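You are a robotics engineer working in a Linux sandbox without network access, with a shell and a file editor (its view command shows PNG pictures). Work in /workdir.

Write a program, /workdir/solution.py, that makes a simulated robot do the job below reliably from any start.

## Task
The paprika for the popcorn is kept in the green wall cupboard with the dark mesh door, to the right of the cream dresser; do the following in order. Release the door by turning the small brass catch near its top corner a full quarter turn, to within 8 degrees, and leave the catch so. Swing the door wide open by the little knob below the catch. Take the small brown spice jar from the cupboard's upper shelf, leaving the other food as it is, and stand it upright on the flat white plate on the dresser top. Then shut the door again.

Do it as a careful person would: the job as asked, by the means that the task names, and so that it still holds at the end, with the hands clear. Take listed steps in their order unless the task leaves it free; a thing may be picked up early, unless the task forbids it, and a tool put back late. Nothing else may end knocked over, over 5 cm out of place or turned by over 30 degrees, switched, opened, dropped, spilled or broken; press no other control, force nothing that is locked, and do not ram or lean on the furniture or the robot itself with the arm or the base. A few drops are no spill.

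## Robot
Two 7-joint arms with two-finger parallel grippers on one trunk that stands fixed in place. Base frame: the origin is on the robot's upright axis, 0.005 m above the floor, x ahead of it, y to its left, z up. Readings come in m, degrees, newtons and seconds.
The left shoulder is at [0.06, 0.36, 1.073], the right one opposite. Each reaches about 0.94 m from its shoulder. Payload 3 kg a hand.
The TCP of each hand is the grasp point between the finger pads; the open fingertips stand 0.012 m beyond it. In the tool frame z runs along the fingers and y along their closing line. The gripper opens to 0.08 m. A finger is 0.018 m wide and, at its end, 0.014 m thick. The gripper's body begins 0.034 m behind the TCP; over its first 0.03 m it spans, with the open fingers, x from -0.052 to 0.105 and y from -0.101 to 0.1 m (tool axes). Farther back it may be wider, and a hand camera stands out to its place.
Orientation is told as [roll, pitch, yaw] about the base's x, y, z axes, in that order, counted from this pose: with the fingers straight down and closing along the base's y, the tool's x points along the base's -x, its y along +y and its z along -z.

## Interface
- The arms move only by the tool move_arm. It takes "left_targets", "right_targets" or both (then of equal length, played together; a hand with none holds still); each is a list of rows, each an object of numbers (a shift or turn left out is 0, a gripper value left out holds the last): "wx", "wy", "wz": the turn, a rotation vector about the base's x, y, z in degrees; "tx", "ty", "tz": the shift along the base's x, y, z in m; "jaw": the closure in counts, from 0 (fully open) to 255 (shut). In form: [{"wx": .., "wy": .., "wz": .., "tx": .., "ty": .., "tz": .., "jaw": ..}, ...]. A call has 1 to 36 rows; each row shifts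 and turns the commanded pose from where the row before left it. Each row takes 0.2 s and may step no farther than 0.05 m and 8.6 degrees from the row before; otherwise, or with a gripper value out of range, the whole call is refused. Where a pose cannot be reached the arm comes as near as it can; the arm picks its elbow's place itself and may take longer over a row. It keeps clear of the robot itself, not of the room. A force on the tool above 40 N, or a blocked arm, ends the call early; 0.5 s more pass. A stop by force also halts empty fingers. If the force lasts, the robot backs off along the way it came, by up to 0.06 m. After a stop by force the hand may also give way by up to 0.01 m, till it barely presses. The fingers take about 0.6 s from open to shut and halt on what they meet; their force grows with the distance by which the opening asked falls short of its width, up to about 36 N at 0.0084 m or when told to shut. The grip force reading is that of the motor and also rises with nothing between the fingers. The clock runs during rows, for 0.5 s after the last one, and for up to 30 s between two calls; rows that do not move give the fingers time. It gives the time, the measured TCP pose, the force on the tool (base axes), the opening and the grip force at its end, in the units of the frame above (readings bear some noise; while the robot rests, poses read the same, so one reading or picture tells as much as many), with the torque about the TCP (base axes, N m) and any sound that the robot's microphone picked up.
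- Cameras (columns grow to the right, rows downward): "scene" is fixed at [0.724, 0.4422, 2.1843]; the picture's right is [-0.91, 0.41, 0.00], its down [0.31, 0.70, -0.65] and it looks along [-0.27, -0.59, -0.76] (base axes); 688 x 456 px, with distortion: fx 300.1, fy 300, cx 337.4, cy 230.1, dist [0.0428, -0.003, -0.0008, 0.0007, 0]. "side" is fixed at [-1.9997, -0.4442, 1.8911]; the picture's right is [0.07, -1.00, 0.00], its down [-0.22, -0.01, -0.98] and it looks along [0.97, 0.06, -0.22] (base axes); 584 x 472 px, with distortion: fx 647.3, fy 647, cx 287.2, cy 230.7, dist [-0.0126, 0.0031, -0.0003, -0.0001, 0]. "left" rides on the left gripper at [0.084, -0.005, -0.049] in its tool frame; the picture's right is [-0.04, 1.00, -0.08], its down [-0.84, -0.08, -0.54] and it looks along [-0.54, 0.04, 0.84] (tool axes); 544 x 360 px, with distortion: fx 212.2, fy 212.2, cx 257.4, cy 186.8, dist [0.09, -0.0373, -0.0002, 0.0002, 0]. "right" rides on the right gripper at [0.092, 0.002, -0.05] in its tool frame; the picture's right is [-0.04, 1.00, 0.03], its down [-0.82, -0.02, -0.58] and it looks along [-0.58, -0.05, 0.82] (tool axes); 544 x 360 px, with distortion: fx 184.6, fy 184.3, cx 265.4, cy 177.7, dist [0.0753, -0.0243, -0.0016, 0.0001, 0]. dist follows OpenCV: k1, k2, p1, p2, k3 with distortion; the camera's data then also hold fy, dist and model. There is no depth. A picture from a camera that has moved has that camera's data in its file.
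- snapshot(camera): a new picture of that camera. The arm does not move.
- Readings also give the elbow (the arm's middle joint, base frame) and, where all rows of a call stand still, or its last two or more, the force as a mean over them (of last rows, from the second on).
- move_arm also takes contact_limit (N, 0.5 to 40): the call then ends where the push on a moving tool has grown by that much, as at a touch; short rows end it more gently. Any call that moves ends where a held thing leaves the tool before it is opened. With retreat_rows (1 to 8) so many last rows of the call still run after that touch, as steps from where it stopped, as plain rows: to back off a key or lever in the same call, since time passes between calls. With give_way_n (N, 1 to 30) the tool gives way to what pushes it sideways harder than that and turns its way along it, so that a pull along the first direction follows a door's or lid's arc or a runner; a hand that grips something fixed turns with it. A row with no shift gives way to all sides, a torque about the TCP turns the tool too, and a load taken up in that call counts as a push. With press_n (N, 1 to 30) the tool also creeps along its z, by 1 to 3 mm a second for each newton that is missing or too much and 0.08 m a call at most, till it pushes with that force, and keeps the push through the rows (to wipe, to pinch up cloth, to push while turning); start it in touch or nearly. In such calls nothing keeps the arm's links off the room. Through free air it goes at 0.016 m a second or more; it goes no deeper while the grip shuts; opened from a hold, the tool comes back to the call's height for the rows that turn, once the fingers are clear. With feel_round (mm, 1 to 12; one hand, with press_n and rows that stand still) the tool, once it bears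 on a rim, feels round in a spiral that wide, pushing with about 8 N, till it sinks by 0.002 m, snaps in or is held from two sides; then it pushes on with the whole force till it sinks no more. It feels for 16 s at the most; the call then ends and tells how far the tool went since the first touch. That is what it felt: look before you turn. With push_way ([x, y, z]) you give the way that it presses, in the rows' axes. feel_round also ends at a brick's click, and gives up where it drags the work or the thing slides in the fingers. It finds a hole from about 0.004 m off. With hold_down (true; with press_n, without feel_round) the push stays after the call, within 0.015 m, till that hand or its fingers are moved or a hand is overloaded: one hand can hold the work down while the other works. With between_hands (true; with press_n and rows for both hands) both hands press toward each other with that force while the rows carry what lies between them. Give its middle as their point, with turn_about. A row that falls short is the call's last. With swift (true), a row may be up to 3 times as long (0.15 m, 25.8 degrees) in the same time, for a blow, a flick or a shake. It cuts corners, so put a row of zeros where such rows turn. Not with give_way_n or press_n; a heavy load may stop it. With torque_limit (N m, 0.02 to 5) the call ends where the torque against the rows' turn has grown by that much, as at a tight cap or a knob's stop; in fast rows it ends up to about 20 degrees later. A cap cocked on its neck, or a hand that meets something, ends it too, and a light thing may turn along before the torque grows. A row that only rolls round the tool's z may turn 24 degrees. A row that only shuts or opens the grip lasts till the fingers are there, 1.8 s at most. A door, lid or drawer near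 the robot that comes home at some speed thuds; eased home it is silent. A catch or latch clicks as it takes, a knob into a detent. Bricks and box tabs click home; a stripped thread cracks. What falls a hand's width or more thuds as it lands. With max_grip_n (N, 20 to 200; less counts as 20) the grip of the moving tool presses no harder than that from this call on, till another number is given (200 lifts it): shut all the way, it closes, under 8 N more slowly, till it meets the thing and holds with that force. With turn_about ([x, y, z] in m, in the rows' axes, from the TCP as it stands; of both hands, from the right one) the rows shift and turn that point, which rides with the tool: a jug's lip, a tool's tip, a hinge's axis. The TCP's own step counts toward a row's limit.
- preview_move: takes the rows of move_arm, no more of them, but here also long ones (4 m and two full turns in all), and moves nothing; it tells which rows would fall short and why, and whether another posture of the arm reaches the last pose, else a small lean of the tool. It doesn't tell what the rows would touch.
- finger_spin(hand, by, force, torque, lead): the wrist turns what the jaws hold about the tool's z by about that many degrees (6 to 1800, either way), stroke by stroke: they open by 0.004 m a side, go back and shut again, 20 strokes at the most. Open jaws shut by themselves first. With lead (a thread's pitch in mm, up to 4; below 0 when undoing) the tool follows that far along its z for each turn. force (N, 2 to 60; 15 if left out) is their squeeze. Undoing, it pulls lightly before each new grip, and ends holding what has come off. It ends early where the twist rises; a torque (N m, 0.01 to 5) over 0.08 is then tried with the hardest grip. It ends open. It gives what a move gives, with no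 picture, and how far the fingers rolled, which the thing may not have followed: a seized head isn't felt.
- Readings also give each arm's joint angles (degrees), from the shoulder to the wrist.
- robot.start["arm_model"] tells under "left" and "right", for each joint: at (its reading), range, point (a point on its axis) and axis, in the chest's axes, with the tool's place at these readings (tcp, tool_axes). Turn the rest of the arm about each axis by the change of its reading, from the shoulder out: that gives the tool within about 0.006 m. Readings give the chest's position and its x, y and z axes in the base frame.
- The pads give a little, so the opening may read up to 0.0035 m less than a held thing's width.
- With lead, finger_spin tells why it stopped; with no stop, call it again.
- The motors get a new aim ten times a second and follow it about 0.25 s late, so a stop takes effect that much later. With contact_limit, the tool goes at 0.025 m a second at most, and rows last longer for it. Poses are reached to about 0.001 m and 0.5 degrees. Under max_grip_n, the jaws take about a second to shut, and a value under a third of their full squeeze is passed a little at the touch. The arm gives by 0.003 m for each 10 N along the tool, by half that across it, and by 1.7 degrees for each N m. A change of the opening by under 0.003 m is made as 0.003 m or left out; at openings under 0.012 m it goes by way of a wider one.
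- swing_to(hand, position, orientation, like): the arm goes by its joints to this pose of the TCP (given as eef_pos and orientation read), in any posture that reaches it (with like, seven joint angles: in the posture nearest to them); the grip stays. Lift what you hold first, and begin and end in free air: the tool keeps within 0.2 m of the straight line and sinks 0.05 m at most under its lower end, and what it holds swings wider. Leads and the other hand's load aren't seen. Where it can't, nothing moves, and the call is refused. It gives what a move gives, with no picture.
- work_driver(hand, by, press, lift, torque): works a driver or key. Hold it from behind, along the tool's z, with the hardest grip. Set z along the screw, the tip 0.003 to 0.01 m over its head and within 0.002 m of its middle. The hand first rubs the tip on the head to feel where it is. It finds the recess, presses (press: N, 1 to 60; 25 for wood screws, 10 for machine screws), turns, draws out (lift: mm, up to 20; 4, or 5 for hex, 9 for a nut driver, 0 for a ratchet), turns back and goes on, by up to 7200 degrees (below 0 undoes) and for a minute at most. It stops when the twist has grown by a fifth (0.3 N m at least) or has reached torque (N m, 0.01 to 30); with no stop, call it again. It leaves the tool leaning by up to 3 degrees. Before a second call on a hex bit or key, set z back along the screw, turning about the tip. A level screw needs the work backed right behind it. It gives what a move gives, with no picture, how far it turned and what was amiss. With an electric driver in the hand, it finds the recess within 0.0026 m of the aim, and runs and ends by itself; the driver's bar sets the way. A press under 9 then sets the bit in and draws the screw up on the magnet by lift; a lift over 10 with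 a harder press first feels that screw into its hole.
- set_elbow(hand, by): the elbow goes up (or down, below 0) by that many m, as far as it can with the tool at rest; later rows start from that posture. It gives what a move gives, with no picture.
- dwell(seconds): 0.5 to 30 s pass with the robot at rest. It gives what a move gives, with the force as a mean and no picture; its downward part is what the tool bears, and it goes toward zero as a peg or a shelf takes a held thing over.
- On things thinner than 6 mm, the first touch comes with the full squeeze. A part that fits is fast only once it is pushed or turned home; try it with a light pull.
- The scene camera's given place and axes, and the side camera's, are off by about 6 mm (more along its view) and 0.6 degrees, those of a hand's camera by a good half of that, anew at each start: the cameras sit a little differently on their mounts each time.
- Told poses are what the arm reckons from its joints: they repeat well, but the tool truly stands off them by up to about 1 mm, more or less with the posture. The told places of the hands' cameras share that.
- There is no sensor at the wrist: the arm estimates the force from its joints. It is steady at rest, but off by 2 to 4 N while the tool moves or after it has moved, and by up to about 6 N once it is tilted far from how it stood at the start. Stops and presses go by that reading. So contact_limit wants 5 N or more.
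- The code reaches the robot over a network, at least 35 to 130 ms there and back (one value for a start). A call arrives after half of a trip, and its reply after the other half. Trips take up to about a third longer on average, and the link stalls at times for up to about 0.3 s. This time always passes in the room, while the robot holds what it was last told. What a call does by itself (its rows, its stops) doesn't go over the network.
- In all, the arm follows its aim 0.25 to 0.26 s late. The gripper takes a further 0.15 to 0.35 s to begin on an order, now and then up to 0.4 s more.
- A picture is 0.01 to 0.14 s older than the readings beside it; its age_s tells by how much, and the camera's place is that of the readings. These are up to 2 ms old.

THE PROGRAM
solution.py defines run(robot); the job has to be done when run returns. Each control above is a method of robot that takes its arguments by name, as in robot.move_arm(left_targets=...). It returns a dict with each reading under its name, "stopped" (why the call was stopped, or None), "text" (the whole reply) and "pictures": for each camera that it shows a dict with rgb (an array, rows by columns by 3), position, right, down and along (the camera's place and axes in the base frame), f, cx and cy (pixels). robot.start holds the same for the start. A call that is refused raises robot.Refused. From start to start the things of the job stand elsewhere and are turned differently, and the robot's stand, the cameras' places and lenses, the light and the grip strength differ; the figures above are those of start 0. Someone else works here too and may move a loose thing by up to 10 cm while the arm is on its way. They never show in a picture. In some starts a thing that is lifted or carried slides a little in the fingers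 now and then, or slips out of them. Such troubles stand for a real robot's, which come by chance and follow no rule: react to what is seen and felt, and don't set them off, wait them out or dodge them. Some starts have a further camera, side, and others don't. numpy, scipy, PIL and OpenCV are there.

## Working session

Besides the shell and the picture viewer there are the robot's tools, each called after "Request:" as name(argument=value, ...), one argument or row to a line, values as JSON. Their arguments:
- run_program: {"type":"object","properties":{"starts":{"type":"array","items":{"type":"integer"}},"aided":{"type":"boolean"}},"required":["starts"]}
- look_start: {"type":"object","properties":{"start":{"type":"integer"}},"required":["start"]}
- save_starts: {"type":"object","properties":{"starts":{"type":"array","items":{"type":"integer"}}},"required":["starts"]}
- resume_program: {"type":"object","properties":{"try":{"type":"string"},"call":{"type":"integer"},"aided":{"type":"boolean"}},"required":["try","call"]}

Start 0 reads:
time_s: 0.0
left_eef_pos: [0.5732, 0.3596, 1.3063]
left_orientation: [0.1, -0.1, -0.2]
left_wrist_force: [0.0, 0.0, 0.0]
left_wrist_torque: [0.0, 0.0, 0.0]
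left_finger_gap: 0.0801
left_gripper_force: 0.0
left_joint angles: [4.0, -5.8, -3.6, 90.5, -0.5, 95.2, 0.2]
left_elbow: [0.11, 0.3618, 1.396]
right_eef_pos: [0.1571, -0.6525, 1.3061]
right_orientation: [0.0, 0.0, 0.0]
right_wrist_force: [0.0, 0.0, 0.0]
right_wrist_torque: [0.0, 0.0, 0.0]
right_finger_gap: 0.0801
right_gripper_force: 0.0
right_joint angles: [-63.3, -41.0, -4.8, 120.9, -3.2, 100.0, -67.5]
right_elbow: [-0.012, -0.2329, 1.3651]
chest position: [0.0, -0.0002, 1.0729]
chest axes: [[1.0, 0.0, 0.0], [0.0, 1.0, 0.0], [0.0, 0.0, 1.0]]
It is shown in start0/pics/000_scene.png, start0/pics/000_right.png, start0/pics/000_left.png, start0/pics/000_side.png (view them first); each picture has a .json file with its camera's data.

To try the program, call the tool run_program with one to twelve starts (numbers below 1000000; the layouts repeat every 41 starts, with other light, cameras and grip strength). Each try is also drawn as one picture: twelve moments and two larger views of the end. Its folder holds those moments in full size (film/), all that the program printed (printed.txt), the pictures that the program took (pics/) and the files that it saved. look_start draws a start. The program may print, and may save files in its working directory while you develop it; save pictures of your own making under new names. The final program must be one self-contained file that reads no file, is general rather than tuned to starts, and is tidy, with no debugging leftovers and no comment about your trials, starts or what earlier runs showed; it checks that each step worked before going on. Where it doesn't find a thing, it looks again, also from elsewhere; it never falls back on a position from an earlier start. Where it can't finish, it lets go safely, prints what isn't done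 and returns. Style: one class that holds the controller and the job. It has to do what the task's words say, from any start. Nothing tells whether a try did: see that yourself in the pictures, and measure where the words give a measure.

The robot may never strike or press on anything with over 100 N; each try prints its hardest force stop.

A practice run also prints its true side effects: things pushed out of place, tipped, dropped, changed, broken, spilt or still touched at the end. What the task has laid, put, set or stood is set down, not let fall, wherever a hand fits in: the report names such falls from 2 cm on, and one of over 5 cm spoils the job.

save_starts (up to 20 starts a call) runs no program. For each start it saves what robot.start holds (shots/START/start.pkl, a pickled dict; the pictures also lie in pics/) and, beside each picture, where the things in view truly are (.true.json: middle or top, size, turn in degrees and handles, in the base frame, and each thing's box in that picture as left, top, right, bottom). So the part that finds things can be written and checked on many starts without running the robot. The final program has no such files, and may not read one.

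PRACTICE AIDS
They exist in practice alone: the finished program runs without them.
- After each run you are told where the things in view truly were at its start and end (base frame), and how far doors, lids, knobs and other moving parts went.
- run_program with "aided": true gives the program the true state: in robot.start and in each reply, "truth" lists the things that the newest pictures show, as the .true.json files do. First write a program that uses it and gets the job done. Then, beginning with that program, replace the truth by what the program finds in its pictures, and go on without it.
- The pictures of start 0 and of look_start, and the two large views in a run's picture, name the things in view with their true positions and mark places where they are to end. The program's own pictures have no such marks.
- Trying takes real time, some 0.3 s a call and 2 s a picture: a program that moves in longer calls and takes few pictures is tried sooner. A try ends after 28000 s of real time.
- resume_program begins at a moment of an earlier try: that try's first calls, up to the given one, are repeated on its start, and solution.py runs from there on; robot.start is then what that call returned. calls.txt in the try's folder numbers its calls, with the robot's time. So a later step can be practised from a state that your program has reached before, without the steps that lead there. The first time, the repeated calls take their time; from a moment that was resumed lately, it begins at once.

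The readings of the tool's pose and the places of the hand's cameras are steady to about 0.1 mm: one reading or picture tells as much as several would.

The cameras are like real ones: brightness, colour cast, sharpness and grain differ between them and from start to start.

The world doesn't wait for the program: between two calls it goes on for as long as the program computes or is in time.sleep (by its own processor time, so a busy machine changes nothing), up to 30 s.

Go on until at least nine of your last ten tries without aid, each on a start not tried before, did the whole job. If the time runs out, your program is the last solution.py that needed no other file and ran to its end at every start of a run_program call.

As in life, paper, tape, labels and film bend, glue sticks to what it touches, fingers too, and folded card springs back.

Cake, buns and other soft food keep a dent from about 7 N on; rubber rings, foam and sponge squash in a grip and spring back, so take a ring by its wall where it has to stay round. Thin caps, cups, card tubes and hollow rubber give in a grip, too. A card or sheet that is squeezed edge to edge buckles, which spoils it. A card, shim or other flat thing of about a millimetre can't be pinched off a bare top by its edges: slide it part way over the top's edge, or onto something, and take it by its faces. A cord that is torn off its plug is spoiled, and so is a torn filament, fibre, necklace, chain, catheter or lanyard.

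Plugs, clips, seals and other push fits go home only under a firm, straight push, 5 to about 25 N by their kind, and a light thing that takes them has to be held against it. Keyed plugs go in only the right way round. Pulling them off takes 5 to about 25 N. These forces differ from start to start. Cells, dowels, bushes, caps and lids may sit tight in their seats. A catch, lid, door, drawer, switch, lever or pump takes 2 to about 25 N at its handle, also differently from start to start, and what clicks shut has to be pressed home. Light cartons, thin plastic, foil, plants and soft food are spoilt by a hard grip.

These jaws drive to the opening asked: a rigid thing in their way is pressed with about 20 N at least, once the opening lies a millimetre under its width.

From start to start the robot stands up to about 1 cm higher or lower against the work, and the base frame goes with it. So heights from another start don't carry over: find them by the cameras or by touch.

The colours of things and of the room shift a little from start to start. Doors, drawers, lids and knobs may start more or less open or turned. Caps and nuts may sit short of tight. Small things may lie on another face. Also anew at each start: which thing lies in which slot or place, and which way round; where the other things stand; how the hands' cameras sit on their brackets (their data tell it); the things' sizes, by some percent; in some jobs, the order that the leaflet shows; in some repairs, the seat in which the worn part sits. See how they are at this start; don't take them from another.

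```bash
cd /workdir && ls -laR . | head -50 && for f in start0/pics/*.json; do echo $f; cat $f; echo; done; nproc; free -g; python3 -c "import cv2, scipy, numpy; print(cv2.__version__, scipy.__version__, numpy.__version__)"
```

```text
.:
total 16
drwxr-xr-x  4 agent agent 4096 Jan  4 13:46 .
drwxr-xr-x 22 root  root  4096 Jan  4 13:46 ..
drwxr-xr-x  2 agent agent 4096 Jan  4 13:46 pics
drwxr-xr-x  3 agent agent 4096 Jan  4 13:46 start0

./pics:
total 8
drwxr-xr-x 2 agent agent 4096 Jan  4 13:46 .
drwxr-xr-x 4 agent agent 4096 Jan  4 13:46 ..

./start0:
total 12
drwxr-xr-x 3 agent agent 4096 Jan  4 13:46 .
drwxr-xr-x 4 agent agent 4096 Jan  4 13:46 ..
drwxr-xr-x 2 agent agent 4096 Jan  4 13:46 pics

./start0/pics:
total 1340
drwxr-xr-x 2 agent agent   4096 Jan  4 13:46 .
drwxr-xr-x 3 agent agent   4096 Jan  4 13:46 ..
-rw-r--r-- 1 agent agent    272 Jan  1  1970 000_left.json
-rw-r--r-- 1 agent agent 271020 Jan  1  1970 000_left.png
-rw-r--r-- 1 agent agent    279 Jan  1  1970 000_right.json
-rw-r--r-- 1 agent agent 234756 Jan  1  1970 000_right.png
-rw-r--r-- 1 agent agent    275 Jan  1  1970 000_scene.json
-rw-r--r-- 1 agent agent 407585 Jan  1  1970 000_scene.png
-rw-r--r-- 1 agent agent    280 Jan  1  1970 000_side.json
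-rw-r--r-- 1 agent agent 424337 Jan  1  1970 000_side.png
start0/pics/000_left.json
{"position": [0.4887, 0.3551, 1.355], "right": [0.0429, 0.996, 0.0776], "down": [0.8385, -0.0781, 0.5393], "along": [0.5431, 0.042, -0.8386], "f": 212.2, "cx": 257.4, "cy": 186.8, "fy": 212.2, "dist": [0.09, -0.0373, -0.0002, 0.0002, 0], "model": "radial", "age_s": 0.037}
start0/pics/000_right.json
{"position": [0.0652, -0.6502, 1.356], "right": [0.0419, 0.9987, -0.0265], "down": [0.8166, -0.0189, 0.5768], "along": [0.5757, -0.0458, -0.8164], "f": 184.6, "cx": 265.4, "cy": 177.7, "fy": 184.3, "dist": [0.0753, -0.0243, -0.0016, 0.0001, 0], "model": "radial", "age_s": 0.033}
start0/pics/000_scene.json
{"position": [0.724, 0.4422, 2.1843], "right": [-0.9122, 0.4098, 0.0], "down": [0.3123, 0.6953, -0.6473], "along": [-0.2653, -0.5905, -0.7622], "f": 300.1, "cx": 337.4, "cy": 230.1, "fy": 300.0, "dist": [0.0428, -0.003, -0.0008, 0.0007, 0], "model": "radial", "age_s": 0.031}
start0/pics/000_side.json
{"position": [-1.9997, -0.4442, 1.8911], "right": [0.0663, -0.9978, 0.0], "down": [-0.2162, -0.0144, -0.9762], "along": [0.9741, 0.0648, -0.2167], "f": 647.3, "cx": 287.2, "cy": 230.7, "fy": 647.0, "dist": [-0.0126, 0.0031, -0.0003, -0.0001, 0], "model": "radial", "age_s": 0.081}
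2
               total        used        free      shared  buff/cache   available
Mem:               3           0           3           0           0           3
Swap:              0           0           0
4.12.0 1.16.1 2.3.5
```

View /workdir/start0/pics/000_scene.png

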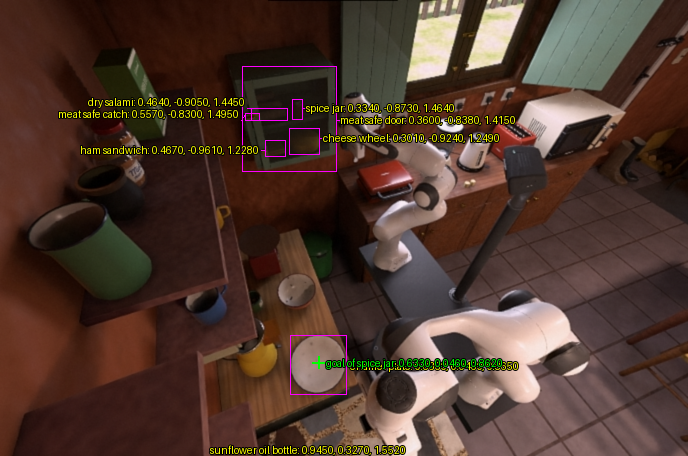

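View /workdir/start0/pics/000_right.png

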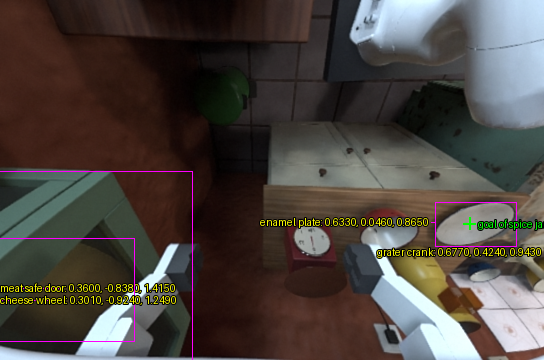

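View /workdir/start0/pics/000_left.png

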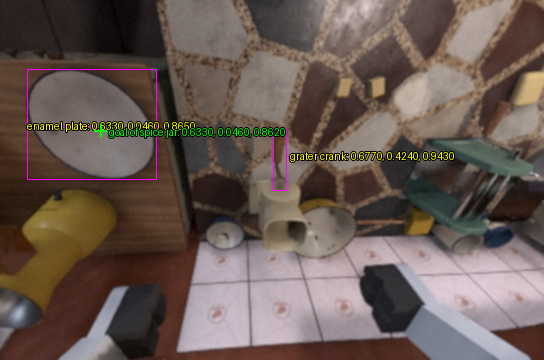

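View /workdir/start0/pics/000_side.png

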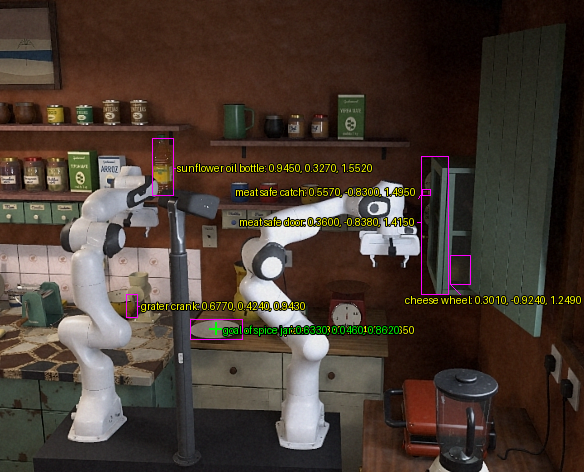

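Request:
save_starts(
  starts=[0,1,2,3,4,5,6,7,8,9,10,11,12,13,14,15,16,17,18,19],
)

```text
shots/0: start.pkl, pics/000_scene.true.json, pics/000_right.true.json, pics/000_left.true.json, pics/000_side.true.json
shots/1: start.pkl, pics/000_scene.true.json, pics/000_right.true.json, pics/000_left.true.json, pics/000_side.true.json
shots/2: start.pkl, pics/000_scene.true.json, pics/000_right.true.json, pics/000_left.true.json, pics/000_side.true.json
shots/3: start.pkl, pics/000_scene.true.json, pics/000_right.true.json, pics/000_left.true.json, pics/000_side.true.json
shots/4: start.pkl, pics/000_scene.true.json, pics/000_right.true.json, pics/000_left.true.json, pics/000_side.true.json
shots/5: start.pkl, pics/000_scene.true.json, pics/000_right.true.json, pics/000_left.true.json, pics/000_side.true.json
shots/6: start.pkl, pics/000_scene.true.json, pics/000_right.true.json, pics/000_left.true.json, pics/000_side.true.json
shots/7: start.pkl, pics/000_scene.true.json, pics/000_right.true.json, pics/000_left.true.json, pics/000_side.true.json
shots/8: start.pkl, pics/000_scene.true.json, pics/000_right.true.json, pics/000_left.true.json, pics/000_side.true.json
shots/9: start.pkl, pics/000_scene.true.json, pics/000_right.true.json, pics/000_left.true.json, pics/000_side.true.json
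shots/10: start.pkl, pics/000_scene.true.json, pics/000_right.true.json, pics/000_left.true.json, pics/000_side.true.json
shots/11: start.pkl, pics/000_scene.true.json, pics/000_right.true.json, pics/000_left.true.json, pics/000_side.true.json
shots/12: start.pkl, pics/000_scene.true.json, pics/000_right.true.json, pics/000_left.true.json, pics/000_side.true.json
shots/13: start.pkl, pics/000_scene.true.json, pics/000_right.true.json, pics/000_left.true.json, pics/000_side.true.json
shots/14: start.pkl, pics/000_scene.true.json, pics/000_right.true.json, pics/000_left.true.json, pics/000_side.true.json
shots/15: start.pkl, pics/000_scene.true.json, pics/000_right.true.json, pics/000_left.true.json, pics/000_side.true.json
shots/16: start.pkl, pics/000_scene.true.json, pics/000_right.true.json, pics/000_left.true.json, pics/000_side.true.json
shots/17: start.pkl, pics/000_scene.true.json, pics/000_right.true.json, pics/000_left.true.json, pics/000_side.true.json
shots/18: start.pkl, pics/000_scene.true.json, pics/000_right.true.json, pics/000_left.true.json, pics/000_side.true.json
shots/19: start.pkl, pics/000_scene.true.json, pics/000_right.true.json, pics/000_left.true.json, pics/000_side.true.json
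```

```bash
cd /workdir && ls -R shots/0 && for f in shots/0/pics/*.true.json; do echo $f; cat $f; echo; done; python3 -c "
import pickle
s=pickle.load(open('shots/0/start.pkl','rb'))
for k,v in s.items():
    if k=='pictures':
        for c,p in v.items(): print(c,{a:(b if a!='rgb' else b.shape) for a,b in p.items()})
    else: print(k,repr(v))
"
```

```text
shots/0:
pics
start.pkl

shots/0/pics:
000_left.json
000_left.png
000_left.true.json
000_right.json
000_right.png
000_right.true.json
000_scene.json
000_scene.png
000_scene.true.json
000_side.json
000_side.png
000_side.true.json
shots/0/pics/000_left.true.json
{"time_s": 0.0, "things": [{"name": "meat safe catch", "centre": [0.557, -0.83, 1.495], "handles": [[0.565, -0.82, 1.495]], "moves": "turns", "axis": [0.06, 1.0, 0.0], "pivot": [0.57, -0.862, 1.495], "now": -0.0, "shut_open": [0.0, 90.0]}, {"name": "meat safe door", "centre": [0.36, -0.838, 1.415], "handles": [[0.537, -0.819, 1.315]], "moves": "turns", "axis": [0.0, 0.0, 1.0], "pivot": [0.165, -0.818, 1.195], "now": 0.0, "shut_open": [0.0, 105.0]}, {"name": "spice jar", "centre": [0.334, -0.873, 1.464], "size": [0.044, 0.044, 0.081], "yaw": -70.0, "tilt": 0, "foot_top_z": [1.423, 1.504]}, {"name": "enamel plate", "centre": [0.633, 0.046, 0.865], "size": [0.226, 0.226, 0.02], "yaw": -3.0, "tilt": 0, "foot_top_z": [0.855, 0.875], "box": [27, 69, 156, 179]}, {"name": "cheese wheel", "centre": [0.301, -0.924, 1.249], "size": [0.16, 0.16, 0.07], "yaw": -172.0, "tilt": 0, "foot_top_z": [1.213, 1.284]}, {"name": "grater crank", "centre": [0.677, 0.424, 0.943], "handles": [[0.66, 0.425, 0.93]], "moves": "turns", "axis": [1.0, -0.06, 0.0], "pivot": [0.731, 0.42, 0.99], "now": 0.0, "shut_open": [0.0, 360.0], "box": [273, 128, 286, 190]}, {"name": "dry salami", "centre":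 [0.464, -0.905, 1.445], "size": [0.176, 0.043, 0.043], "yaw": 174.0, "tilt": 9, "foot_top_z": [1.418, 1.471]}, {"name": "sunflower oil bottle", "centre": [0.945, 0.327, 1.552], "size": [0.08, 0.08, 0.273], "yaw": -93.0, "tilt": 0, "foot_top_z": [1.415, 1.688]}, {"name": "ham sandwich", "centre": [0.467, -0.961, 1.228], "corners": [[0.514, -0.914, 1.225], [0.417, -0.916, 1.222], [0.419, -1.008, 1.225], [0.516, -1.006, 1.225]], "top_z": 1.243}]}
shots/0/pics/000_right.true.json
{"time_s": 0.0, "things": [{"name": "meat safe catch", "centre": [0.557, -0.83, 1.495], "handles": [[0.565, -0.82, 1.495]], "moves": "turns", "axis": [0.06, 1.0, 0.0], "pivot": [0.57, -0.862, 1.495], "now": -0.0, "shut_open": [0.0, 90.0]}, {"name": "meat safe door", "centre": [0.36, -0.838, 1.415], "handles": [[0.537, -0.819, 1.315]], "moves": "turns", "axis": [0.0, 0.0, 1.0], "pivot": [0.165, -0.818, 1.195], "now": 0.0, "shut_open": [0.0, 105.0], "box": [-67, 171, 192, 405]}, {"name": "spice jar", "centre": [0.334, -0.873, 1.464], "size": [0.044, 0.044, 0.081], "yaw": -70.0, "tilt": 0, "foot_top_z": [1.423, 1.504]}, {"name": "enamel plate", "centre": [0.633, 0.046, 0.865], "size": [0.226, 0.226, 0.02], "yaw": -3.0, "tilt": 0, "foot_top_z": [0.855, 0.875], "box": [435, 202, 516, 246]}, {"name": "cheese wheel", "centre": [0.301, -0.924, 1.249], "size": [0.16, 0.16, 0.07], "yaw": -172.0, "tilt": 0, "foot_top_z": [1.213, 1.284], "box": [-4, 238, 134, 341]}, {"name": "grater crank", "centre": [0.677, 0.424, 0.943], "handles": [[0.66, 0.425, 0.93]], "moves": "turns", "axis": [1.0, -0.06, 0.0], "pivot": [0.731, 0.42, 0.99], "now": 0.0, "shut_open": [0.0, 360.0], "box": [573, 230, 594, 271]}, {"name": "dry salami", "centre": [0.464, -0.905, 1.445], "size": [0.176, 0.043, 0.043], "yaw": 174.0, "tilt": 9, "foot_top_z":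 [1.418, 1.471]}, {"name": "sunflower oil bottle", "centre": [0.945, 0.327, 1.552], "size": [0.08, 0.08, 0.273], "yaw": -93.0, "tilt": 0, "foot_top_z": [1.415, 1.688]}, {"name": "ham sandwich", "centre": [0.467, -0.961, 1.228], "corners": [[0.514, -0.914, 1.225], [0.417, -0.916, 1.222], [0.419, -1.008, 1.225], [0.516, -1.006, 1.225]], "top_z": 1.243}]}
shots/0/pics/000_scene.true.json
{"time_s": 0.0, "things": [{"name": "meat safe catch", "centre": [0.557, -0.83, 1.495], "handles": [[0.565, -0.82, 1.495]], "moves": "turns", "axis": [0.06, 1.0, 0.0], "pivot": [0.57, -0.862, 1.495], "now": -0.0, "shut_open": [0.0, 90.0], "box": [245, 113, 259, 120]}, {"name": "meat safe door", "centre": [0.36, -0.838, 1.415], "handles": [[0.537, -0.819, 1.315]], "moves": "turns", "axis": [0.0, 0.0, 1.0], "pivot": [0.165, -0.818, 1.195], "now": 0.0, "shut_open": [0.0, 105.0], "box": [242, 66, 336, 171]}, {"name": "spice jar", "centre": [0.334, -0.873, 1.464], "size": [0.044, 0.044, 0.081], "yaw": -70.0, "tilt": 0, "foot_top_z": [1.423, 1.504], "box": [292, 99, 302, 119]}, {"name": "enamel plate", "centre": [0.633, 0.046, 0.865], "size": [0.226, 0.226, 0.02], "yaw": -3.0, "tilt": 0, "foot_top_z": [0.855, 0.875], "box": [290, 335, 346, 394]}, {"name": "cheese wheel", "centre": [0.301, -0.924, 1.249], "size": [0.16, 0.16, 0.07], "yaw": -172.0, "tilt": 0, "foot_top_z": [1.213, 1.284], "box": [289, 128, 319, 154]}, {"name": "grater crank", "centre": [0.677, 0.424, 0.943], "handles": [[0.66, 0.425, 0.93]], "moves": "turns", "axis": [1.0, -0.06, 0.0], "pivot": [0.731, 0.42, 0.99], "now": 0.0, "shut_open": [0.0, 360.0]}, {"name": "dry salami", "centre": [0.464, -0.905, 1.445], "size": [0.176, 0.043, 0.043], "yaw": 174.0, "tilt": 9, "foot_top_z": [1.418, 1.471], "box": [251, 108, 287, 120]}, {"name":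 "sunflower oil bottle", "centre": [0.945, 0.327, 1.552], "size": [0.08, 0.08, 0.273], "yaw": -93.0, "tilt": 0, "foot_top_z": [1.415, 1.688], "box": [210, 456, 219, 460]}, {"name": "ham sandwich", "centre": [0.467, -0.961, 1.228], "corners": [[0.514, -0.914, 1.225], [0.417, -0.916, 1.222], [0.419, -1.008, 1.225], [0.516, -1.006, 1.225]], "top_z": 1.243, "box": [265, 140, 285, 156]}]}
shots/0/pics/000_side.true.json
{"time_s": 0.0, "things": [{"name": "meat safe catch", "centre": [0.557, -0.83, 1.495], "handles": [[0.565, -0.82, 1.495]], "moves": "turns", "axis": [0.06, 1.0, 0.0], "pivot": [0.57, -0.862, 1.495], "now": -0.0, "shut_open": [0.0, 90.0], "box": [422, 189, 430, 195]}, {"name": "meat safe door", "centre": [0.36, -0.838, 1.415], "handles": [[0.537, -0.819, 1.315]], "moves": "turns", "axis": [0.0, 0.0, 1.0], "pivot": [0.165, -0.818, 1.195], "now": 0.0, "shut_open": [0.0, 105.0], "box": [421, 156, 448, 294]}, {"name": "spice jar", "centre": [0.334, -0.873, 1.464], "size": [0.044, 0.044, 0.081], "yaw": -70.0, "tilt": 0, "foot_top_z": [1.423, 1.504]}, {"name": "enamel plate", "centre": [0.633, 0.046, 0.865], "size": [0.226, 0.226, 0.02], "yaw": -3.0, "tilt": 0, "foot_top_z": [0.855, 0.875], "box": [190, 319, 242, 339]}, {"name": "cheese wheel", "centre": [0.301, -0.924, 1.249], "size": [0.16, 0.16, 0.07], "yaw": -172.0, "tilt": 0, "foot_top_z": [1.213, 1.284], "box": [450, 255, 470, 284]}, {"name": "grater crank", "centre": [0.677, 0.424, 0.943], "handles": [[0.66, 0.425, 0.93]], "moves": "turns", "axis": [1.0, -0.06, 0.0], "pivot": [0.731, 0.42, 0.99], "now": 0.0, "shut_open": [0.0, 360.0], "box": [126, 294, 137, 317]}, {"name": "dry salami", "centre": [0.464, -0.905, 1.445], "size": [0.176, 0.043, 0.043], "yaw": 174.0, "tilt": 9, "foot_top_z": [1.418, 1.471]}, {"name":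 "sunflower oil bottle", "centre": [0.945, 0.327, 1.552], "size": [0.08, 0.08, 0.273], "yaw": -93.0, "tilt": 0, "foot_top_z": [1.415, 1.688], "box": [152, 138, 173, 195]}, {"name": "ham sandwich", "centre": [0.467, -0.961, 1.228], "corners": [[0.514, -0.914, 1.225], [0.417, -0.916, 1.222], [0.419, -1.008, 1.225], [0.516, -1.006, 1.225]], "top_z": 1.243}]}
stopped None
text 'time_s: 0.0\nleft_eef_pos: [0.5732, 0.3596, 1.3063]\nleft_orientation: [0.1, -0.1, -0.2]\nleft_wrist_force: [0.0, 0.0, 0.0]\nleft_wrist_torque: [0.0, 0.0, 0.0]\nleft_finger_gap: 0.0801\nleft_gripper_force: 0.0\nleft_joint angles: [4.0, -5.8, -3.6, 90.5, -0.5, 95.2, 0.2]\nleft_elbow: [0.11, 0.3618, 1.396]\nright_eef_pos: [0.1571, -0.6525, 1.3061]\nright_orientation: [0.0, 0.0, 0.0]\nright_wrist_force: [0.0, 0.0, 0.0]\nright_wrist_torque: [0.0, 0.0, 0.0]\nright_finger_gap: 0.0801\nright_gripper_force: 0.0\nright_joint angles: [-63.3, -41.0, -4.8, 120.9, -3.2, 100.0, -67.5]\nright_elbow: [-0.012, -0.2329, 1.3651]\nchest position: [0.0, -0.0002, 1.0729]\nchest axes: [[1.0, 0.0, 0.0], [0.0, 1.0, 0.0], [0.0, 0.0, 1.0]]'
time_s 0.0
left_eef_pos [0.5732, 0.3596, 1.3063]
left_orientation [0.1, -0.1, -0.2]
left_wrist_force [0.0, 0.0, 0.0]
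left_wrist_torque [0.0, 0.0, 0.0]
left_finger_gap 0.0801
left_gripper_force 0.0
left_joint angles [4.0, -5.8, -3.6, 90.5, -0.5, 95.2, 0.2]
left_elbow [0.11, 0.3618, 1.396]
right_eef_pos [0.1571, -0.6525, 1.3061]
right_orientation [0.0, 0.0, 0.0]
right_wrist_force [0.0, 0.0, 0.0]
right_wrist_torque [0.0, 0.0, 0.0]
right_finger_gap 0.0801
right_gripper_force 0.0
right_joint angles [-63.3, -41.0, -4.8, 120.9, -3.2, 100.0, -67.5]
right_elbow [-0.012, -0.2329, 1.3651]
chest position [0.0, -0.0002, 1.0729]
chest axes [[1.0, 0.0, 0.0], [0.0, 1.0, 0.0], [0.0, 0.0, 1.0]]
scene {'position': array([0.724 , 0.4422, 2.1843]), 'right': array([-0.9122,  0.4098,  0.    ]), 'down': array([ 0.3123,  0.6953, -0.6473]), 'along': array([-0.2653, -0.5905, -0.7622]), 'f': 300.1, 'cx': 337.4, 'cy': 230.1, 'fy': 300.0, 'dist': array([ 0.0428, -0.003 , -0.0008,  0.0007,  0.    ]), 'model': 'radial', 'age_s': 0.031, 'rgb': (456, 688, 3)}
right {'position': array([ 0.0652, -0.6502,  1.356 ]), 'right': array([ 0.0419,  0.9987, -0.0265]), 'down': array([ 0.8166, -0.0189,  0.5768]), 'along': array([ 0.5757, -0.0458, -0.8164]), 'f': 184.6, 'cx': 265.4, 'cy': 177.7, 'fy': 184.3, 'dist': array([ 0.0753, -0.0243, -0.0016,  0.0001,  0.    ]), 'model': 'radial', 'age_s': 0.033, 'rgb': (360, 544, 3)}
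left {'position': array([0.4887, 0.3551, 1.355 ]), 'right': array([0.0429, 0.996 , 0.0776]), 'down': array([ 0.8385, -0.0781,  0.5393]), 'along': array([ 0.5431,  0.042 , -0.8386]), 'f': 212.2, 'cx': 257.4, 'cy': 186.8, 'fy': 212.2, 'dist': array([ 0.09  , -0.0373, -0.0002,  0.0002,  0.    ]), 'model': 'radial', 'age_s': 0.037, 'rgb': (360, 544, 3)}
side {'position': array([-1.9997, -0.4442,  1.8911]), 'right': array([ 0.0663, -0.9978,  0.    ]), 'down': array([-0.2162, -0.0144, -0.9762]), 'along': array([ 0.9741,  0.0648, -0.2167]), 'f': 647.3, 'cx': 287.2, 'cy': 230.7, 'fy': 647.0, 'dist': array([-0.0126,  0.0031, -0.0003, -0.0001,  0.    ]), 'model': 'radial', 'age_s': 0.081, 'rgb': (472, 584, 3)}
arm_model {'left': {'at': [3.99, -5.8, -3.6, 90.53, -0.45, 95.2, 0.2], 'range': [[-164.0, 164.0], [-99.0, 99.0], [-164.0, 164.0], [6.0, 174.0], [-164.0, 164.0], [-33.0, 179.0], [-209.0, 119.0]], 'point': [[0.06, 0.36, 0.0], [0.06, 0.36, 0.0], [0.0281, 0.3622, 0.3144], [0.1102, 0.3617, 0.3227], [0.485, 0.3597, 0.4401], [0.485, 0.3597, 0.4401], [0.5731, 0.3593, 0.3332]], 'axis': [[0.0, 0.0, -1.0], [0.0696, 0.9976, 0.0], [0.1008, -0.007, -0.9949], [0.0073, 1.0, -0.0063], [-0.9958, 0.0067, -0.0917], [0.0065, 1.0, 0.0015], [-0.0011, -0.0015, 1.0]], 'slides': [False, False, False, False, False, False, False], 'tcp': [0.5732, 0.3594, 0.2332], 'tool_axes': [[-1.0, 0.003, -0.0011], [0.003, 1.0, 0.0015], [0.0011, 0.0015, -1.0]]}, 'right': {'at': [-63.31, -41.04, -4.81, 120.93, -3.21, 100.02, -67.5], 'range': [[-164.0, 164.0], [-99.0, 99.0], [-164.0, 164.0], [6.0, 174.0], [-164.0, 164.0], [-33.0, 179.0], [-209.0, 119.0]], 'point': [[0.06, -0.36, 0.0], [0.06, -0.36, 0.0], [-0.0332, -0.1746, 0.2383], [-0.0115, -0.2331, 0.2923], [0.1235, -0.571, 0.4401], [0.1235, -0.571, 0.4401], [0.1571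, -0.6523, 0.333]], 'axis': [[0.0, 0.0, 1.0], [0.8935, 0.4491, 0.0], [-0.2949, 0.5867, 0.7542], [0.9187, 0.3911, 0.055], [0.3769, -0.9098, 0.1736], [0.9239, 0.3827, -0.0002], [-0.0003, 0.0003, -1.0]], 'slides': [False, False, False, False, False, False, False], 'tcp': [0.1571, -0.6523, 0.233], 'tool_axes': [[-1.0, 0.0, 0.0003], [0.0, 1.0, 0.0003], [-0.0003, 0.0003, -1.0]]}}
```

```bash
cd /workdir && cat > tab.py <<'E'
import json,pickle,glob,sys,os
import numpy as np
for i in sorted(int(x) for x in os.listdir('shots')):
    s=pickle.load(open(f'shots/{i}/start.pkl','rb'))
    t={x['name']:x for x in json.load(open(f'shots/{i}/pics/000_scene.true.json'))['things']}
    c=t.get('meat safe catch');d=t.get('meat safe door');j=t.get('spice jar');p=t.get('enamel plate');sa=t.get('dry salami')
    print(i,list(s['pictures']),s['right_eef_pos'],s['left_eef_pos'],s['pictures']['scene']['position'],s['pictures']['scene']['along'],s['pictures']['scene']['f'],s['pictures']['right']['f'],s['pictures']['right']['rgb'].shape)
    if c: print('   catch',c['centre'],c['handles'],c['axis'],c['pivot'],c['now'],c['shut_open'])
    if d: print('   door',d['centre'],d['handles'],d['pivot'],d['now'],d['shut_open'])
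    if j: print('   jar',j['centre'],j['size'],j['foot_top_z'],'salami',sa and (sa['centre'],sa['yaw']))
    if p: print('   plate',p['centre'],p['size'], [n for n in t if n not in('meat safe catch','meat safe door','spice jar','enamel plate','dry salami')])
E
python3 tab.py
```

```text
0 ['scene', 'right', 'left', 'side'] [0.1571, -0.6525, 1.3061] [0.5732, 0.3596, 1.3063] [0.724  0.4422 2.1843] [-0.2653 -0.5905 -0.7622] 300.1 184.6 (360, 544, 3)
   catch [0.557, -0.83, 1.495] [[0.565, -0.82, 1.495]] [0.06, 1.0, 0.0] [0.57, -0.862, 1.495] -0.0 [0.0, 90.0]
   door [0.36, -0.838, 1.415] [[0.537, -0.819, 1.315]] [0.165, -0.818, 1.195] 0.0 [0.0, 105.0]
   jar [0.334, -0.873, 1.464] [0.044, 0.044, 0.081] [1.423, 1.504] salami ([0.464, -0.905, 1.445], 174.0)
   plate [0.633, 0.046, 0.865] [0.226, 0.226, 0.02] ['cheese wheel', 'grater crank', 'sunflower oil bottle', 'ham sandwich']
1 ['scene', 'right', 'left', 'side'] [0.1918, -0.7589, 1.3058] [0.5731, 0.3604, 1.3066] [0.8325 0.8437 2.3198] [-0.2079 -0.6916 -0.6918] 397.3 168.8 (360, 544, 3)
   catch [0.75, -0.761, 1.508] [[0.758, -0.75, 1.508]] [-0.09, 1.0, 0.0] [0.768, -0.791, 1.508] -0.0 [0.0, 90.0]
   door [0.557, -0.798, 1.428] [[0.73, -0.753, 1.328]] [0.361, -0.806, 1.208] 0.0 [0.0, 105.0]
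   jar [0.446, -0.844, 1.477] [0.044, 0.044, 0.082] [1.436, 1.519] salami None
   plate [0.698, 0.116, 0.878] [0.226, 0.226, 0.02] ['cheese wheel', 'grater crank', 'sandwich press lid', 'left shutter', 'lard pot', 'lard pot lid']
2 ['scene', 'right', 'left', 'side'] [0.573, -0.3602, 1.3062] [0.5735, 0.36, 1.3061] [-0.3094 -0.5692  2.1167] [ 0.7602  0.2474 -0.6007] 598.4 157.1 (360, 544, 3)
   catch [0.667, -0.707, 1.498] [[0.675, -0.696, 1.498]] [-0.08, 1.0, 0.0] [0.685, -0.737, 1.498] -0.0 [0.0, 90.0]
   door [0.474, -0.743, 1.417] [[0.647, -0.7, 1.318]] [0.278, -0.75, 1.198] 0.0 [0.0, 105.0]
   jar [0.34, -0.816, 1.466] [0.043, 0.043, 0.081] [1.426, 1.506] salami None
   plate [0.62, 0.17, 0.868] [0.226, 0.226, 0.02] ['dial scale pan', 'egg cup drawer', 'napkin ring drawer', 'cake candle drawer', 'mould drawer', 'enamel mug', 'lard pot', 'grater crank', 'sunflower oil bottle', 'lard pot lid', 'tea ball drawer']
3 ['scene', 'right', 'left', 'side'] [0.1922, -0.7588, 1.3059] [0.5733, 0.3599, 1.3064] [0.9174 0.5344 2.0141] [-0.2524 -0.6962 -0.672 ] 281.9 203.6 (360, 544, 3)
   catch [0.7, -0.809, 1.498] [[0.708, -0.799, 1.498]] [-0.02, 1.0, 0.0] [0.716, -0.841, 1.498] -0.0 [0.0, 90.0]
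   door [0.505, -0.833, 1.418] [[0.68, -0.8, 1.318]] [0.309, -0.828, 1.198] 0.0 [0.0, 105.0]
   jar [0.467, -1.075, 1.465] [0.042, 0.042, 0.077] [1.426, 1.504] salami ([0.553, -0.914, 1.448], -161.0)
   plate [0.665, 0.092, 0.868] [0.226, 0.226, 0.02] ['cheese wheel', 'grater crank', 'sandwich press lid', 'left shutter', 'lard pot', 'lard pot lid']
4 ['scene', 'right', 'left', 'side'] [0.1924, -0.7586, 1.306] [0.5731, 0.3602, 1.3064] [0.9285 0.8382 2.1913] [-0.3098 -0.7241 -0.6162] 409.5 186.7 (360, 544, 3)
   catch [0.612, -0.878, 1.493] [[0.621, -0.868, 1.493]] [0.07, 1.0, 0.0] [0.625, -0.91, 1.493] -0.0 [0.0, 90.0]
   door [0.415, -0.885, 1.412] [[0.593, -0.867, 1.313]] [0.221, -0.862, 1.193] 0.0 [0.0, 105.0]
   jar [0.358, -0.961, 1.459] [0.041, 0.041, 0.077] [1.421, 1.498] salami ([0.474, -1.046, 1.441], 174.0)
   plate [0.697, -0.003, 0.863] [0.226, 0.226, 0.02] ['cheese wheel', 'grater crank', 'ham sandwich', 'lard pot']
5 ['scene', 'right', 'left', 'side'] [0.1571, -0.6524, 1.3066] [0.5731, 0.3599, 1.3061] [0.4978 0.4168 2.1849] [-0.0081 -0.6456 -0.7636] 303.3 140.5 (360, 544, 3)
   catch [0.693, -0.77, 1.491] [[0.7, -0.76, 1.491]] [-0.06, 1.0, 0.0] [0.71, -0.801, 1.491] -0.0 [0.0, 90.0]
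   door [0.499, -0.804, 1.41] [[0.672, -0.763, 1.311]] [0.302, -0.807, 1.191] 0.0 [0.0, 105.0]
   jar [0.472, -0.929, 1.46] [0.045, 0.045, 0.083] [1.419, 1.502] salami None
   plate [0.634, 0.036, 0.861] [0.226, 0.226, 0.02] ['grater crank', 'lard pot', 'lard pot lid', 'sunflower oil bottle', 'sandwich press lid']
6 ['scene', 'right', 'left', 'side'] [0.157, -0.6522, 1.3059] [0.5731, 0.3601, 1.3065] [-0.3336 -0.3509  2.1538] [ 0.7473 -0.0227 -0.6641] 455.1 189.3 (360, 544, 3)
   catch [0.574, -0.827, 1.493] [[0.583, -0.817, 1.493]] [0.11, 0.99, 0.0] [0.585, -0.86, 1.493] -0.0 [0.0, 90.0]
   door [0.377, -0.825, 1.412] [[0.555, -0.816, 1.313]] [0.183, -0.795, 1.193] 0.0 [0.0, 105.0]
   jar [0.215, -0.921, 1.458] [0.04, 0.04, 0.075] [1.421, 1.496] salami ([0.417, -0.924, 1.442], 176.0)
   plate [0.695, 0.043, 0.863] [0.226, 0.226, 0.02] ['cheese wheel', 'grater crank', 'ham sandwich']
7 ['scene', 'right', 'left', 'side'] [0.1565, -0.6522, 1.3063] [0.573, 0.3595, 1.3063] [0.8417 0.5992 2.1017] [-0.1903 -0.6674 -0.72  ] 293.1 128.7 (360, 544, 3)
   catch [0.728, -0.688, 1.506] [[0.735, -0.677, 1.506]] [-0.1, 0.99, 0.0] [0.747, -0.718, 1.506] -0.0 [0.0, 90.0]
   door [0.536, -0.728, 1.425] [[0.708, -0.681, 1.326]] [0.34, -0.739, 1.206] 0.0 [0.0, 105.0]
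   jar [0.466, -0.933, 1.471] [0.04, 0.04, 0.075] [1.434, 1.508] salami None
   plate [0.663, 0.188, 0.876] [0.226, 0.226, 0.02] ['sandwich press lid', 'grater crank', 'mould drawer', 'enamel mug', 'left shutter', 'lard pot']
8 ['scene', 'right', 'left', 'side'] [0.1567, -0.6525, 1.3059] [0.5733, 0.3601, 1.3063] [0.9537 0.2221 2.2823] [-0.2492 -0.4578 -0.8534] 312.5 128.8 (360, 544, 3)
   catch [0.723, -0.709, 1.509] [[0.731, -0.698, 1.509]] [-0.05, 1.0, 0.0] [0.74, -0.74, 1.509] -0.0 [0.0, 90.0]
   door [0.529, -0.74, 1.429] [[0.703, -0.701, 1.329]] [0.332, -0.742, 1.209] 0.0 [0.0, 105.0]
   jar [0.42, -0.846, 1.477] [0.043, 0.043, 0.08] [1.437, 1.518] salami None
   plate [0.684, 0.118, 0.879] [0.226, 0.226, 0.02] ['sandwich press lid', 'grater crank', 'cheese wheel', 'left shutter']
9 ['scene', 'right', 'left', 'side'] [0.1573, -0.6525, 1.306] [0.5731, 0.3592, 1.3065] [-0.367  -0.7214  2.1495] [ 0.7012  0.3066 -0.6436] 510.3 197.7 (360, 544, 3)
   catch [0.75, -0.701, 1.491] [[0.757, -0.69, 1.491]] [-0.12, 0.99, 0.0] [0.769, -0.731, 1.491] -0.0 [0.0, 90.0]
   door [0.558, -0.745, 1.411] [[0.73, -0.695, 1.311]] [0.363, -0.758, 1.191] 0.0 [0.0, 105.0]
   plate [0.672, 0.174, 0.861] [0.226, 0.226, 0.02] ['cheese wheel', 'sandwich press lid', 'grater crank', 'mould drawer', 'lard pot', 'left shutter', 'enamel mug', 'lard pot lid', 'sunflower oil bottle']
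10 ['scene', 'right', 'left', 'side'] [0.1577, -0.652, 1.306] [0.5733, 0.3602, 1.3064] [-0.3134 -0.6247  2.1875] [ 0.7046  0.2106 -0.6776] 557.1 157.0 (360, 544, 3)
   catch [0.608, -0.809, 1.495] [[0.617, -0.8, 1.495]] [0.08, 1.0, 0.0] [0.621, -0.842, 1.495] -0.0 [0.0, 90.0]
   door [0.411, -0.815, 1.415] [[0.589, -0.799, 1.315]] [0.216, -0.792, 1.195] 0.0 [0.0, 105.0]
   jar [0.317, -0.988, 1.464] [0.044, 0.044, 0.082] [1.423, 1.505] salami ([0.443, -0.918, 1.445], 176.0)
   plate [0.663, 0.107, 0.865] [0.226, 0.226, 0.02] ['cheese wheel', 'grater crank']
11 ['scene', 'right', 'left', 'side'] [0.1573, -0.6521, 1.3069] [0.5733, 0.3601, 1.3063] [0.6985 0.4225 2.2718] [-0.1685 -0.5413 -0.8237] 306.3 147.2 (360, 544, 3)
   catch [0.714, -0.732, 1.507] [[0.721, -0.721, 1.507]] [-0.08, 1.0, 0.0] [0.732, -0.762, 1.507] -0.0 [0.0, 90.0]
   door [0.52, -0.769, 1.426] [[0.693, -0.725, 1.327]] [0.324, -0.776, 1.207] 0.0 [0.0, 105.0]
   jar [0.475, -0.821, 1.476] [0.044, 0.044, 0.082] [1.435, 1.516] salami None
   plate [0.663, 0.145, 0.877] [0.226, 0.226, 0.02] ['cheese wheel', 'grater crank', 'sandwich press lid', 'lard pot', 'lard pot lid', 'sunflower oil bottle', 'mould drawer']
12 ['scene', 'right', 'left', 'side'] [0.1573, -0.6522, 1.3061] [0.5732, 0.36, 1.3064] [0.7478 1.0015 2.0299] [-0.2425 -0.8078 -0.5372] 405.3 129.4 (360, 544, 3)
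   catch [0.606, -0.805, 1.491] [[0.614, -0.795, 1.491]] [-0.02, 1.0, 0.0] [0.622, -0.837, 1.492] -0.0 [0.0, 90.0]
   door [0.411, -0.83, 1.411] [[0.586, -0.797, 1.312]] [0.214, -0.826, 1.192] 0.0 [0.0, 105.0]
   jar [0.314, -0.908, 1.456] [0.039, 0.039, 0.072] [1.419, 1.492] salami None
   plate [0.608, 0.073, 0.861] [0.226, 0.226, 0.02] ['lard pot', 'cheese wheel', 'grater crank', 'sunflower oil bottle']
13 ['scene', 'right', 'left', 'side'] [0.157, -0.6521, 1.307] [0.573, 0.3604, 1.3065] [0.4777 0.44   2.2891] [ 0.0734 -0.6007 -0.7961] 311.2 188.9 (360, 544, 3)
   catch [0.765, -0.735, 1.507] [[0.773, -0.724, 1.507]] [-0.11, 0.99, 0.0] [0.784, -0.765, 1.507] -0.0 [0.0, 90.0]
   door [0.573, -0.777, 1.426] [[0.745, -0.728, 1.327]] [0.377, -0.79, 1.207] 0.0 [0.0, 105.0]
   jar [0.451, -0.957, 1.476] [0.044, 0.044, 0.083] [1.435, 1.517] salami None
   plate [0.693, 0.14, 0.877] [0.226, 0.226, 0.02] ['grater crank', 'sandwich press lid', 'lard pot', 'lard pot lid', 'left shutter']
14 ['scene', 'right', 'left', 'side'] [0.1571, -0.6522, 1.306] [0.5736, 0.3604, 1.3064] [0.9341 0.7584 2.3068] [-0.322  -0.6513 -0.6871] 405.1 205.3 (360, 544, 3)
   catch [0.586, -0.813, 1.506] [[0.595, -0.803, 1.506]] [0.06, 1.0, 0.0] [0.599, -0.845, 1.506] -0.0 [0.0, 90.0]
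   door [0.389, -0.821, 1.425] [[0.567, -0.802, 1.326]] [0.194, -0.8, 1.206] 0.0 [0.0, 105.0]
   jar [0.303, -0.871, 1.474] [0.044, 0.044, 0.081] [1.434, 1.515] salami ([0.482, -0.901, 1.455], 148.0)
   plate [0.665, 0.062, 0.876] [0.226, 0.226, 0.02] ['cheese wheel', 'grater crank', 'lard pot', 'lard pot lid']
15 ['scene', 'right', 'left', 'side'] [0.157, -0.6523, 1.306] [0.5727, 0.3595, 1.3065] [0.7783 0.3133 2.2357] [-0.2369 -0.5395 -0.808 ] 311.3 152.1 (360, 544, 3)
   catch [0.611, -0.799, 1.502] [[0.619, -0.789, 1.502]] [-0.01, 1.0, 0.0] [0.627, -0.831, 1.502] -0.0 [0.0, 90.0]
   door [0.416, -0.823, 1.422] [[0.591, -0.791, 1.322]] [0.22, -0.817, 1.202] 0.0 [0.0, 105.0]
   jar [0.276, -0.886, 1.468] [0.04, 0.04, 0.075] [1.43, 1.505] salami None
   plate [0.591, 0.061, 0.872] [0.226, 0.226, 0.02] ['grater crank', 'cheese wheel', 'sunflower oil bottle']
16 ['scene', 'right', 'left', 'side'] [0.1923, -0.7585, 1.3067] [0.5731, 0.36, 1.306] [-0.3553 -0.4534  2.0897] [ 0.7718  0.1158 -0.6253] 515.0 166.8 (360, 544, 3)
   catch [0.652, -0.8, 1.502] [[0.66, -0.789, 1.502]] [-0.01, 1.0, 0.0] [0.667, -0.831, 1.502] -0.0 [0.0, 90.0]
   door [0.456, -0.822, 1.421] [[0.632, -0.791, 1.322]] [0.26, -0.815, 1.202] 0.0 [0.0, 105.0]
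   jar [0.371, -0.899, 1.47] [0.044, 0.044, 0.081] [1.43, 1.511] salami ([0.58, -0.887, 1.451], -165.0)
   plate [0.667, 0.079, 0.872] [0.226, 0.226, 0.02] ['cheese wheel', 'grater crank', 'lard pot', 'lard pot lid', 'ham sandwich', 'sunflower oil bottle', 'sandwich press lid']
17 ['scene', 'right', 'left', 'side'] [0.157, -0.6525, 1.306] [0.5725, 0.36, 1.3065] [0.6814 0.4558 2.1904] [-0.2403 -0.6117 -0.7537] 309.7 174.0 (360, 544, 3)
   catch [0.567, -0.847, 1.504] [[0.576, -0.837, 1.504]] [0.03, 1.0, 0.0] [0.581, -0.879, 1.504] -0.0 [0.0, 90.0]
   door [0.371, -0.861, 1.423] [[0.548, -0.837, 1.324]] [0.175, -0.845, 1.204] 0.0 [0.0, 105.0]
   jar [0.486, -0.909, 1.471] [0.042, 0.042, 0.079] [1.432, 1.51] salami None
   plate [0.62, 0.03, 0.874] [0.226, 0.226, 0.02] ['grater crank', 'cheese wheel', 'sunflower oil bottle']
18 ['scene', 'right', 'left', 'side'] [0.1571, -0.6523, 1.3059] [0.5733, 0.3602, 1.3063] [0.7138 0.4656 2.1659] [-0.1849 -0.6582 -0.7298] 331.5 172.4 (360, 544, 3)
   catch [0.581, -0.869, 1.496] [[0.59, -0.86, 1.496]] [0.08, 1.0, 0.0] [0.594, -0.902, 1.496] -0.0 [0.0, 90.0]
   door [0.385, -0.874, 1.415] [[0.562, -0.859, 1.316]] [0.19, -0.849, 1.196] 0.0 [0.0, 105.0]
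   jar [0.29, -1.064, 1.466] [0.045, 0.045, 0.083] [1.424, 1.507] salami None
   plate [0.677, 0.004, 0.866] [0.226, 0.226, 0.02] ['cheese wheel', 'grater crank', 'lard pot', 'lard pot lid']
19 ['scene', 'right', 'left', 'side'] [0.1927, -0.7581, 1.306] [0.5729, 0.3601, 1.3068] [-0.2042 -0.4079  2.2488] [ 0.6996 -0.0044 -0.7145] 435.3 163.8 (360, 544, 3)
   catch [0.648, -0.818, 1.506] [[0.657, -0.808, 1.506]] [0.02, 1.0, 0.0] [0.663, -0.85, 1.506] -0.0 [0.0, 90.0]
   door [0.452, -0.835, 1.426] [[0.629, -0.809, 1.326]] [0.256, -0.823, 1.206] 0.0 [0.0, 105.0]
   jar [0.295, -0.941, 1.471] [0.04, 0.04, 0.074] [1.434, 1.508] salami ([0.505, -0.897, 1.455], 168.0)
   plate [0.651, -0.033, 0.876] [0.226, 0.226, 0.02] ['cheese wheel', 'grater crank', 'ham sandwich', 'lard pot', 'lard pot lid', 'sandwich press lid']
```

```bash
cd /workdir && mkdir -p v && python3 -c "
import pickle,cv2,numpy as np
for cam in ['scene','right','left']:
    ims=[cv2.resize(pickle.load(open(f'shots/{i}/start.pkl','rb'))['pictures'][cam]['rgb'][:,:,::-1],(620,410)) for i in range(9)]
    cv2.imwrite(f'v/m_{cam}.png',np.vstack([np.hstack(ims[k*3:k*3+3]) for k in range(3)]))
"
```

```text
(no output)
```

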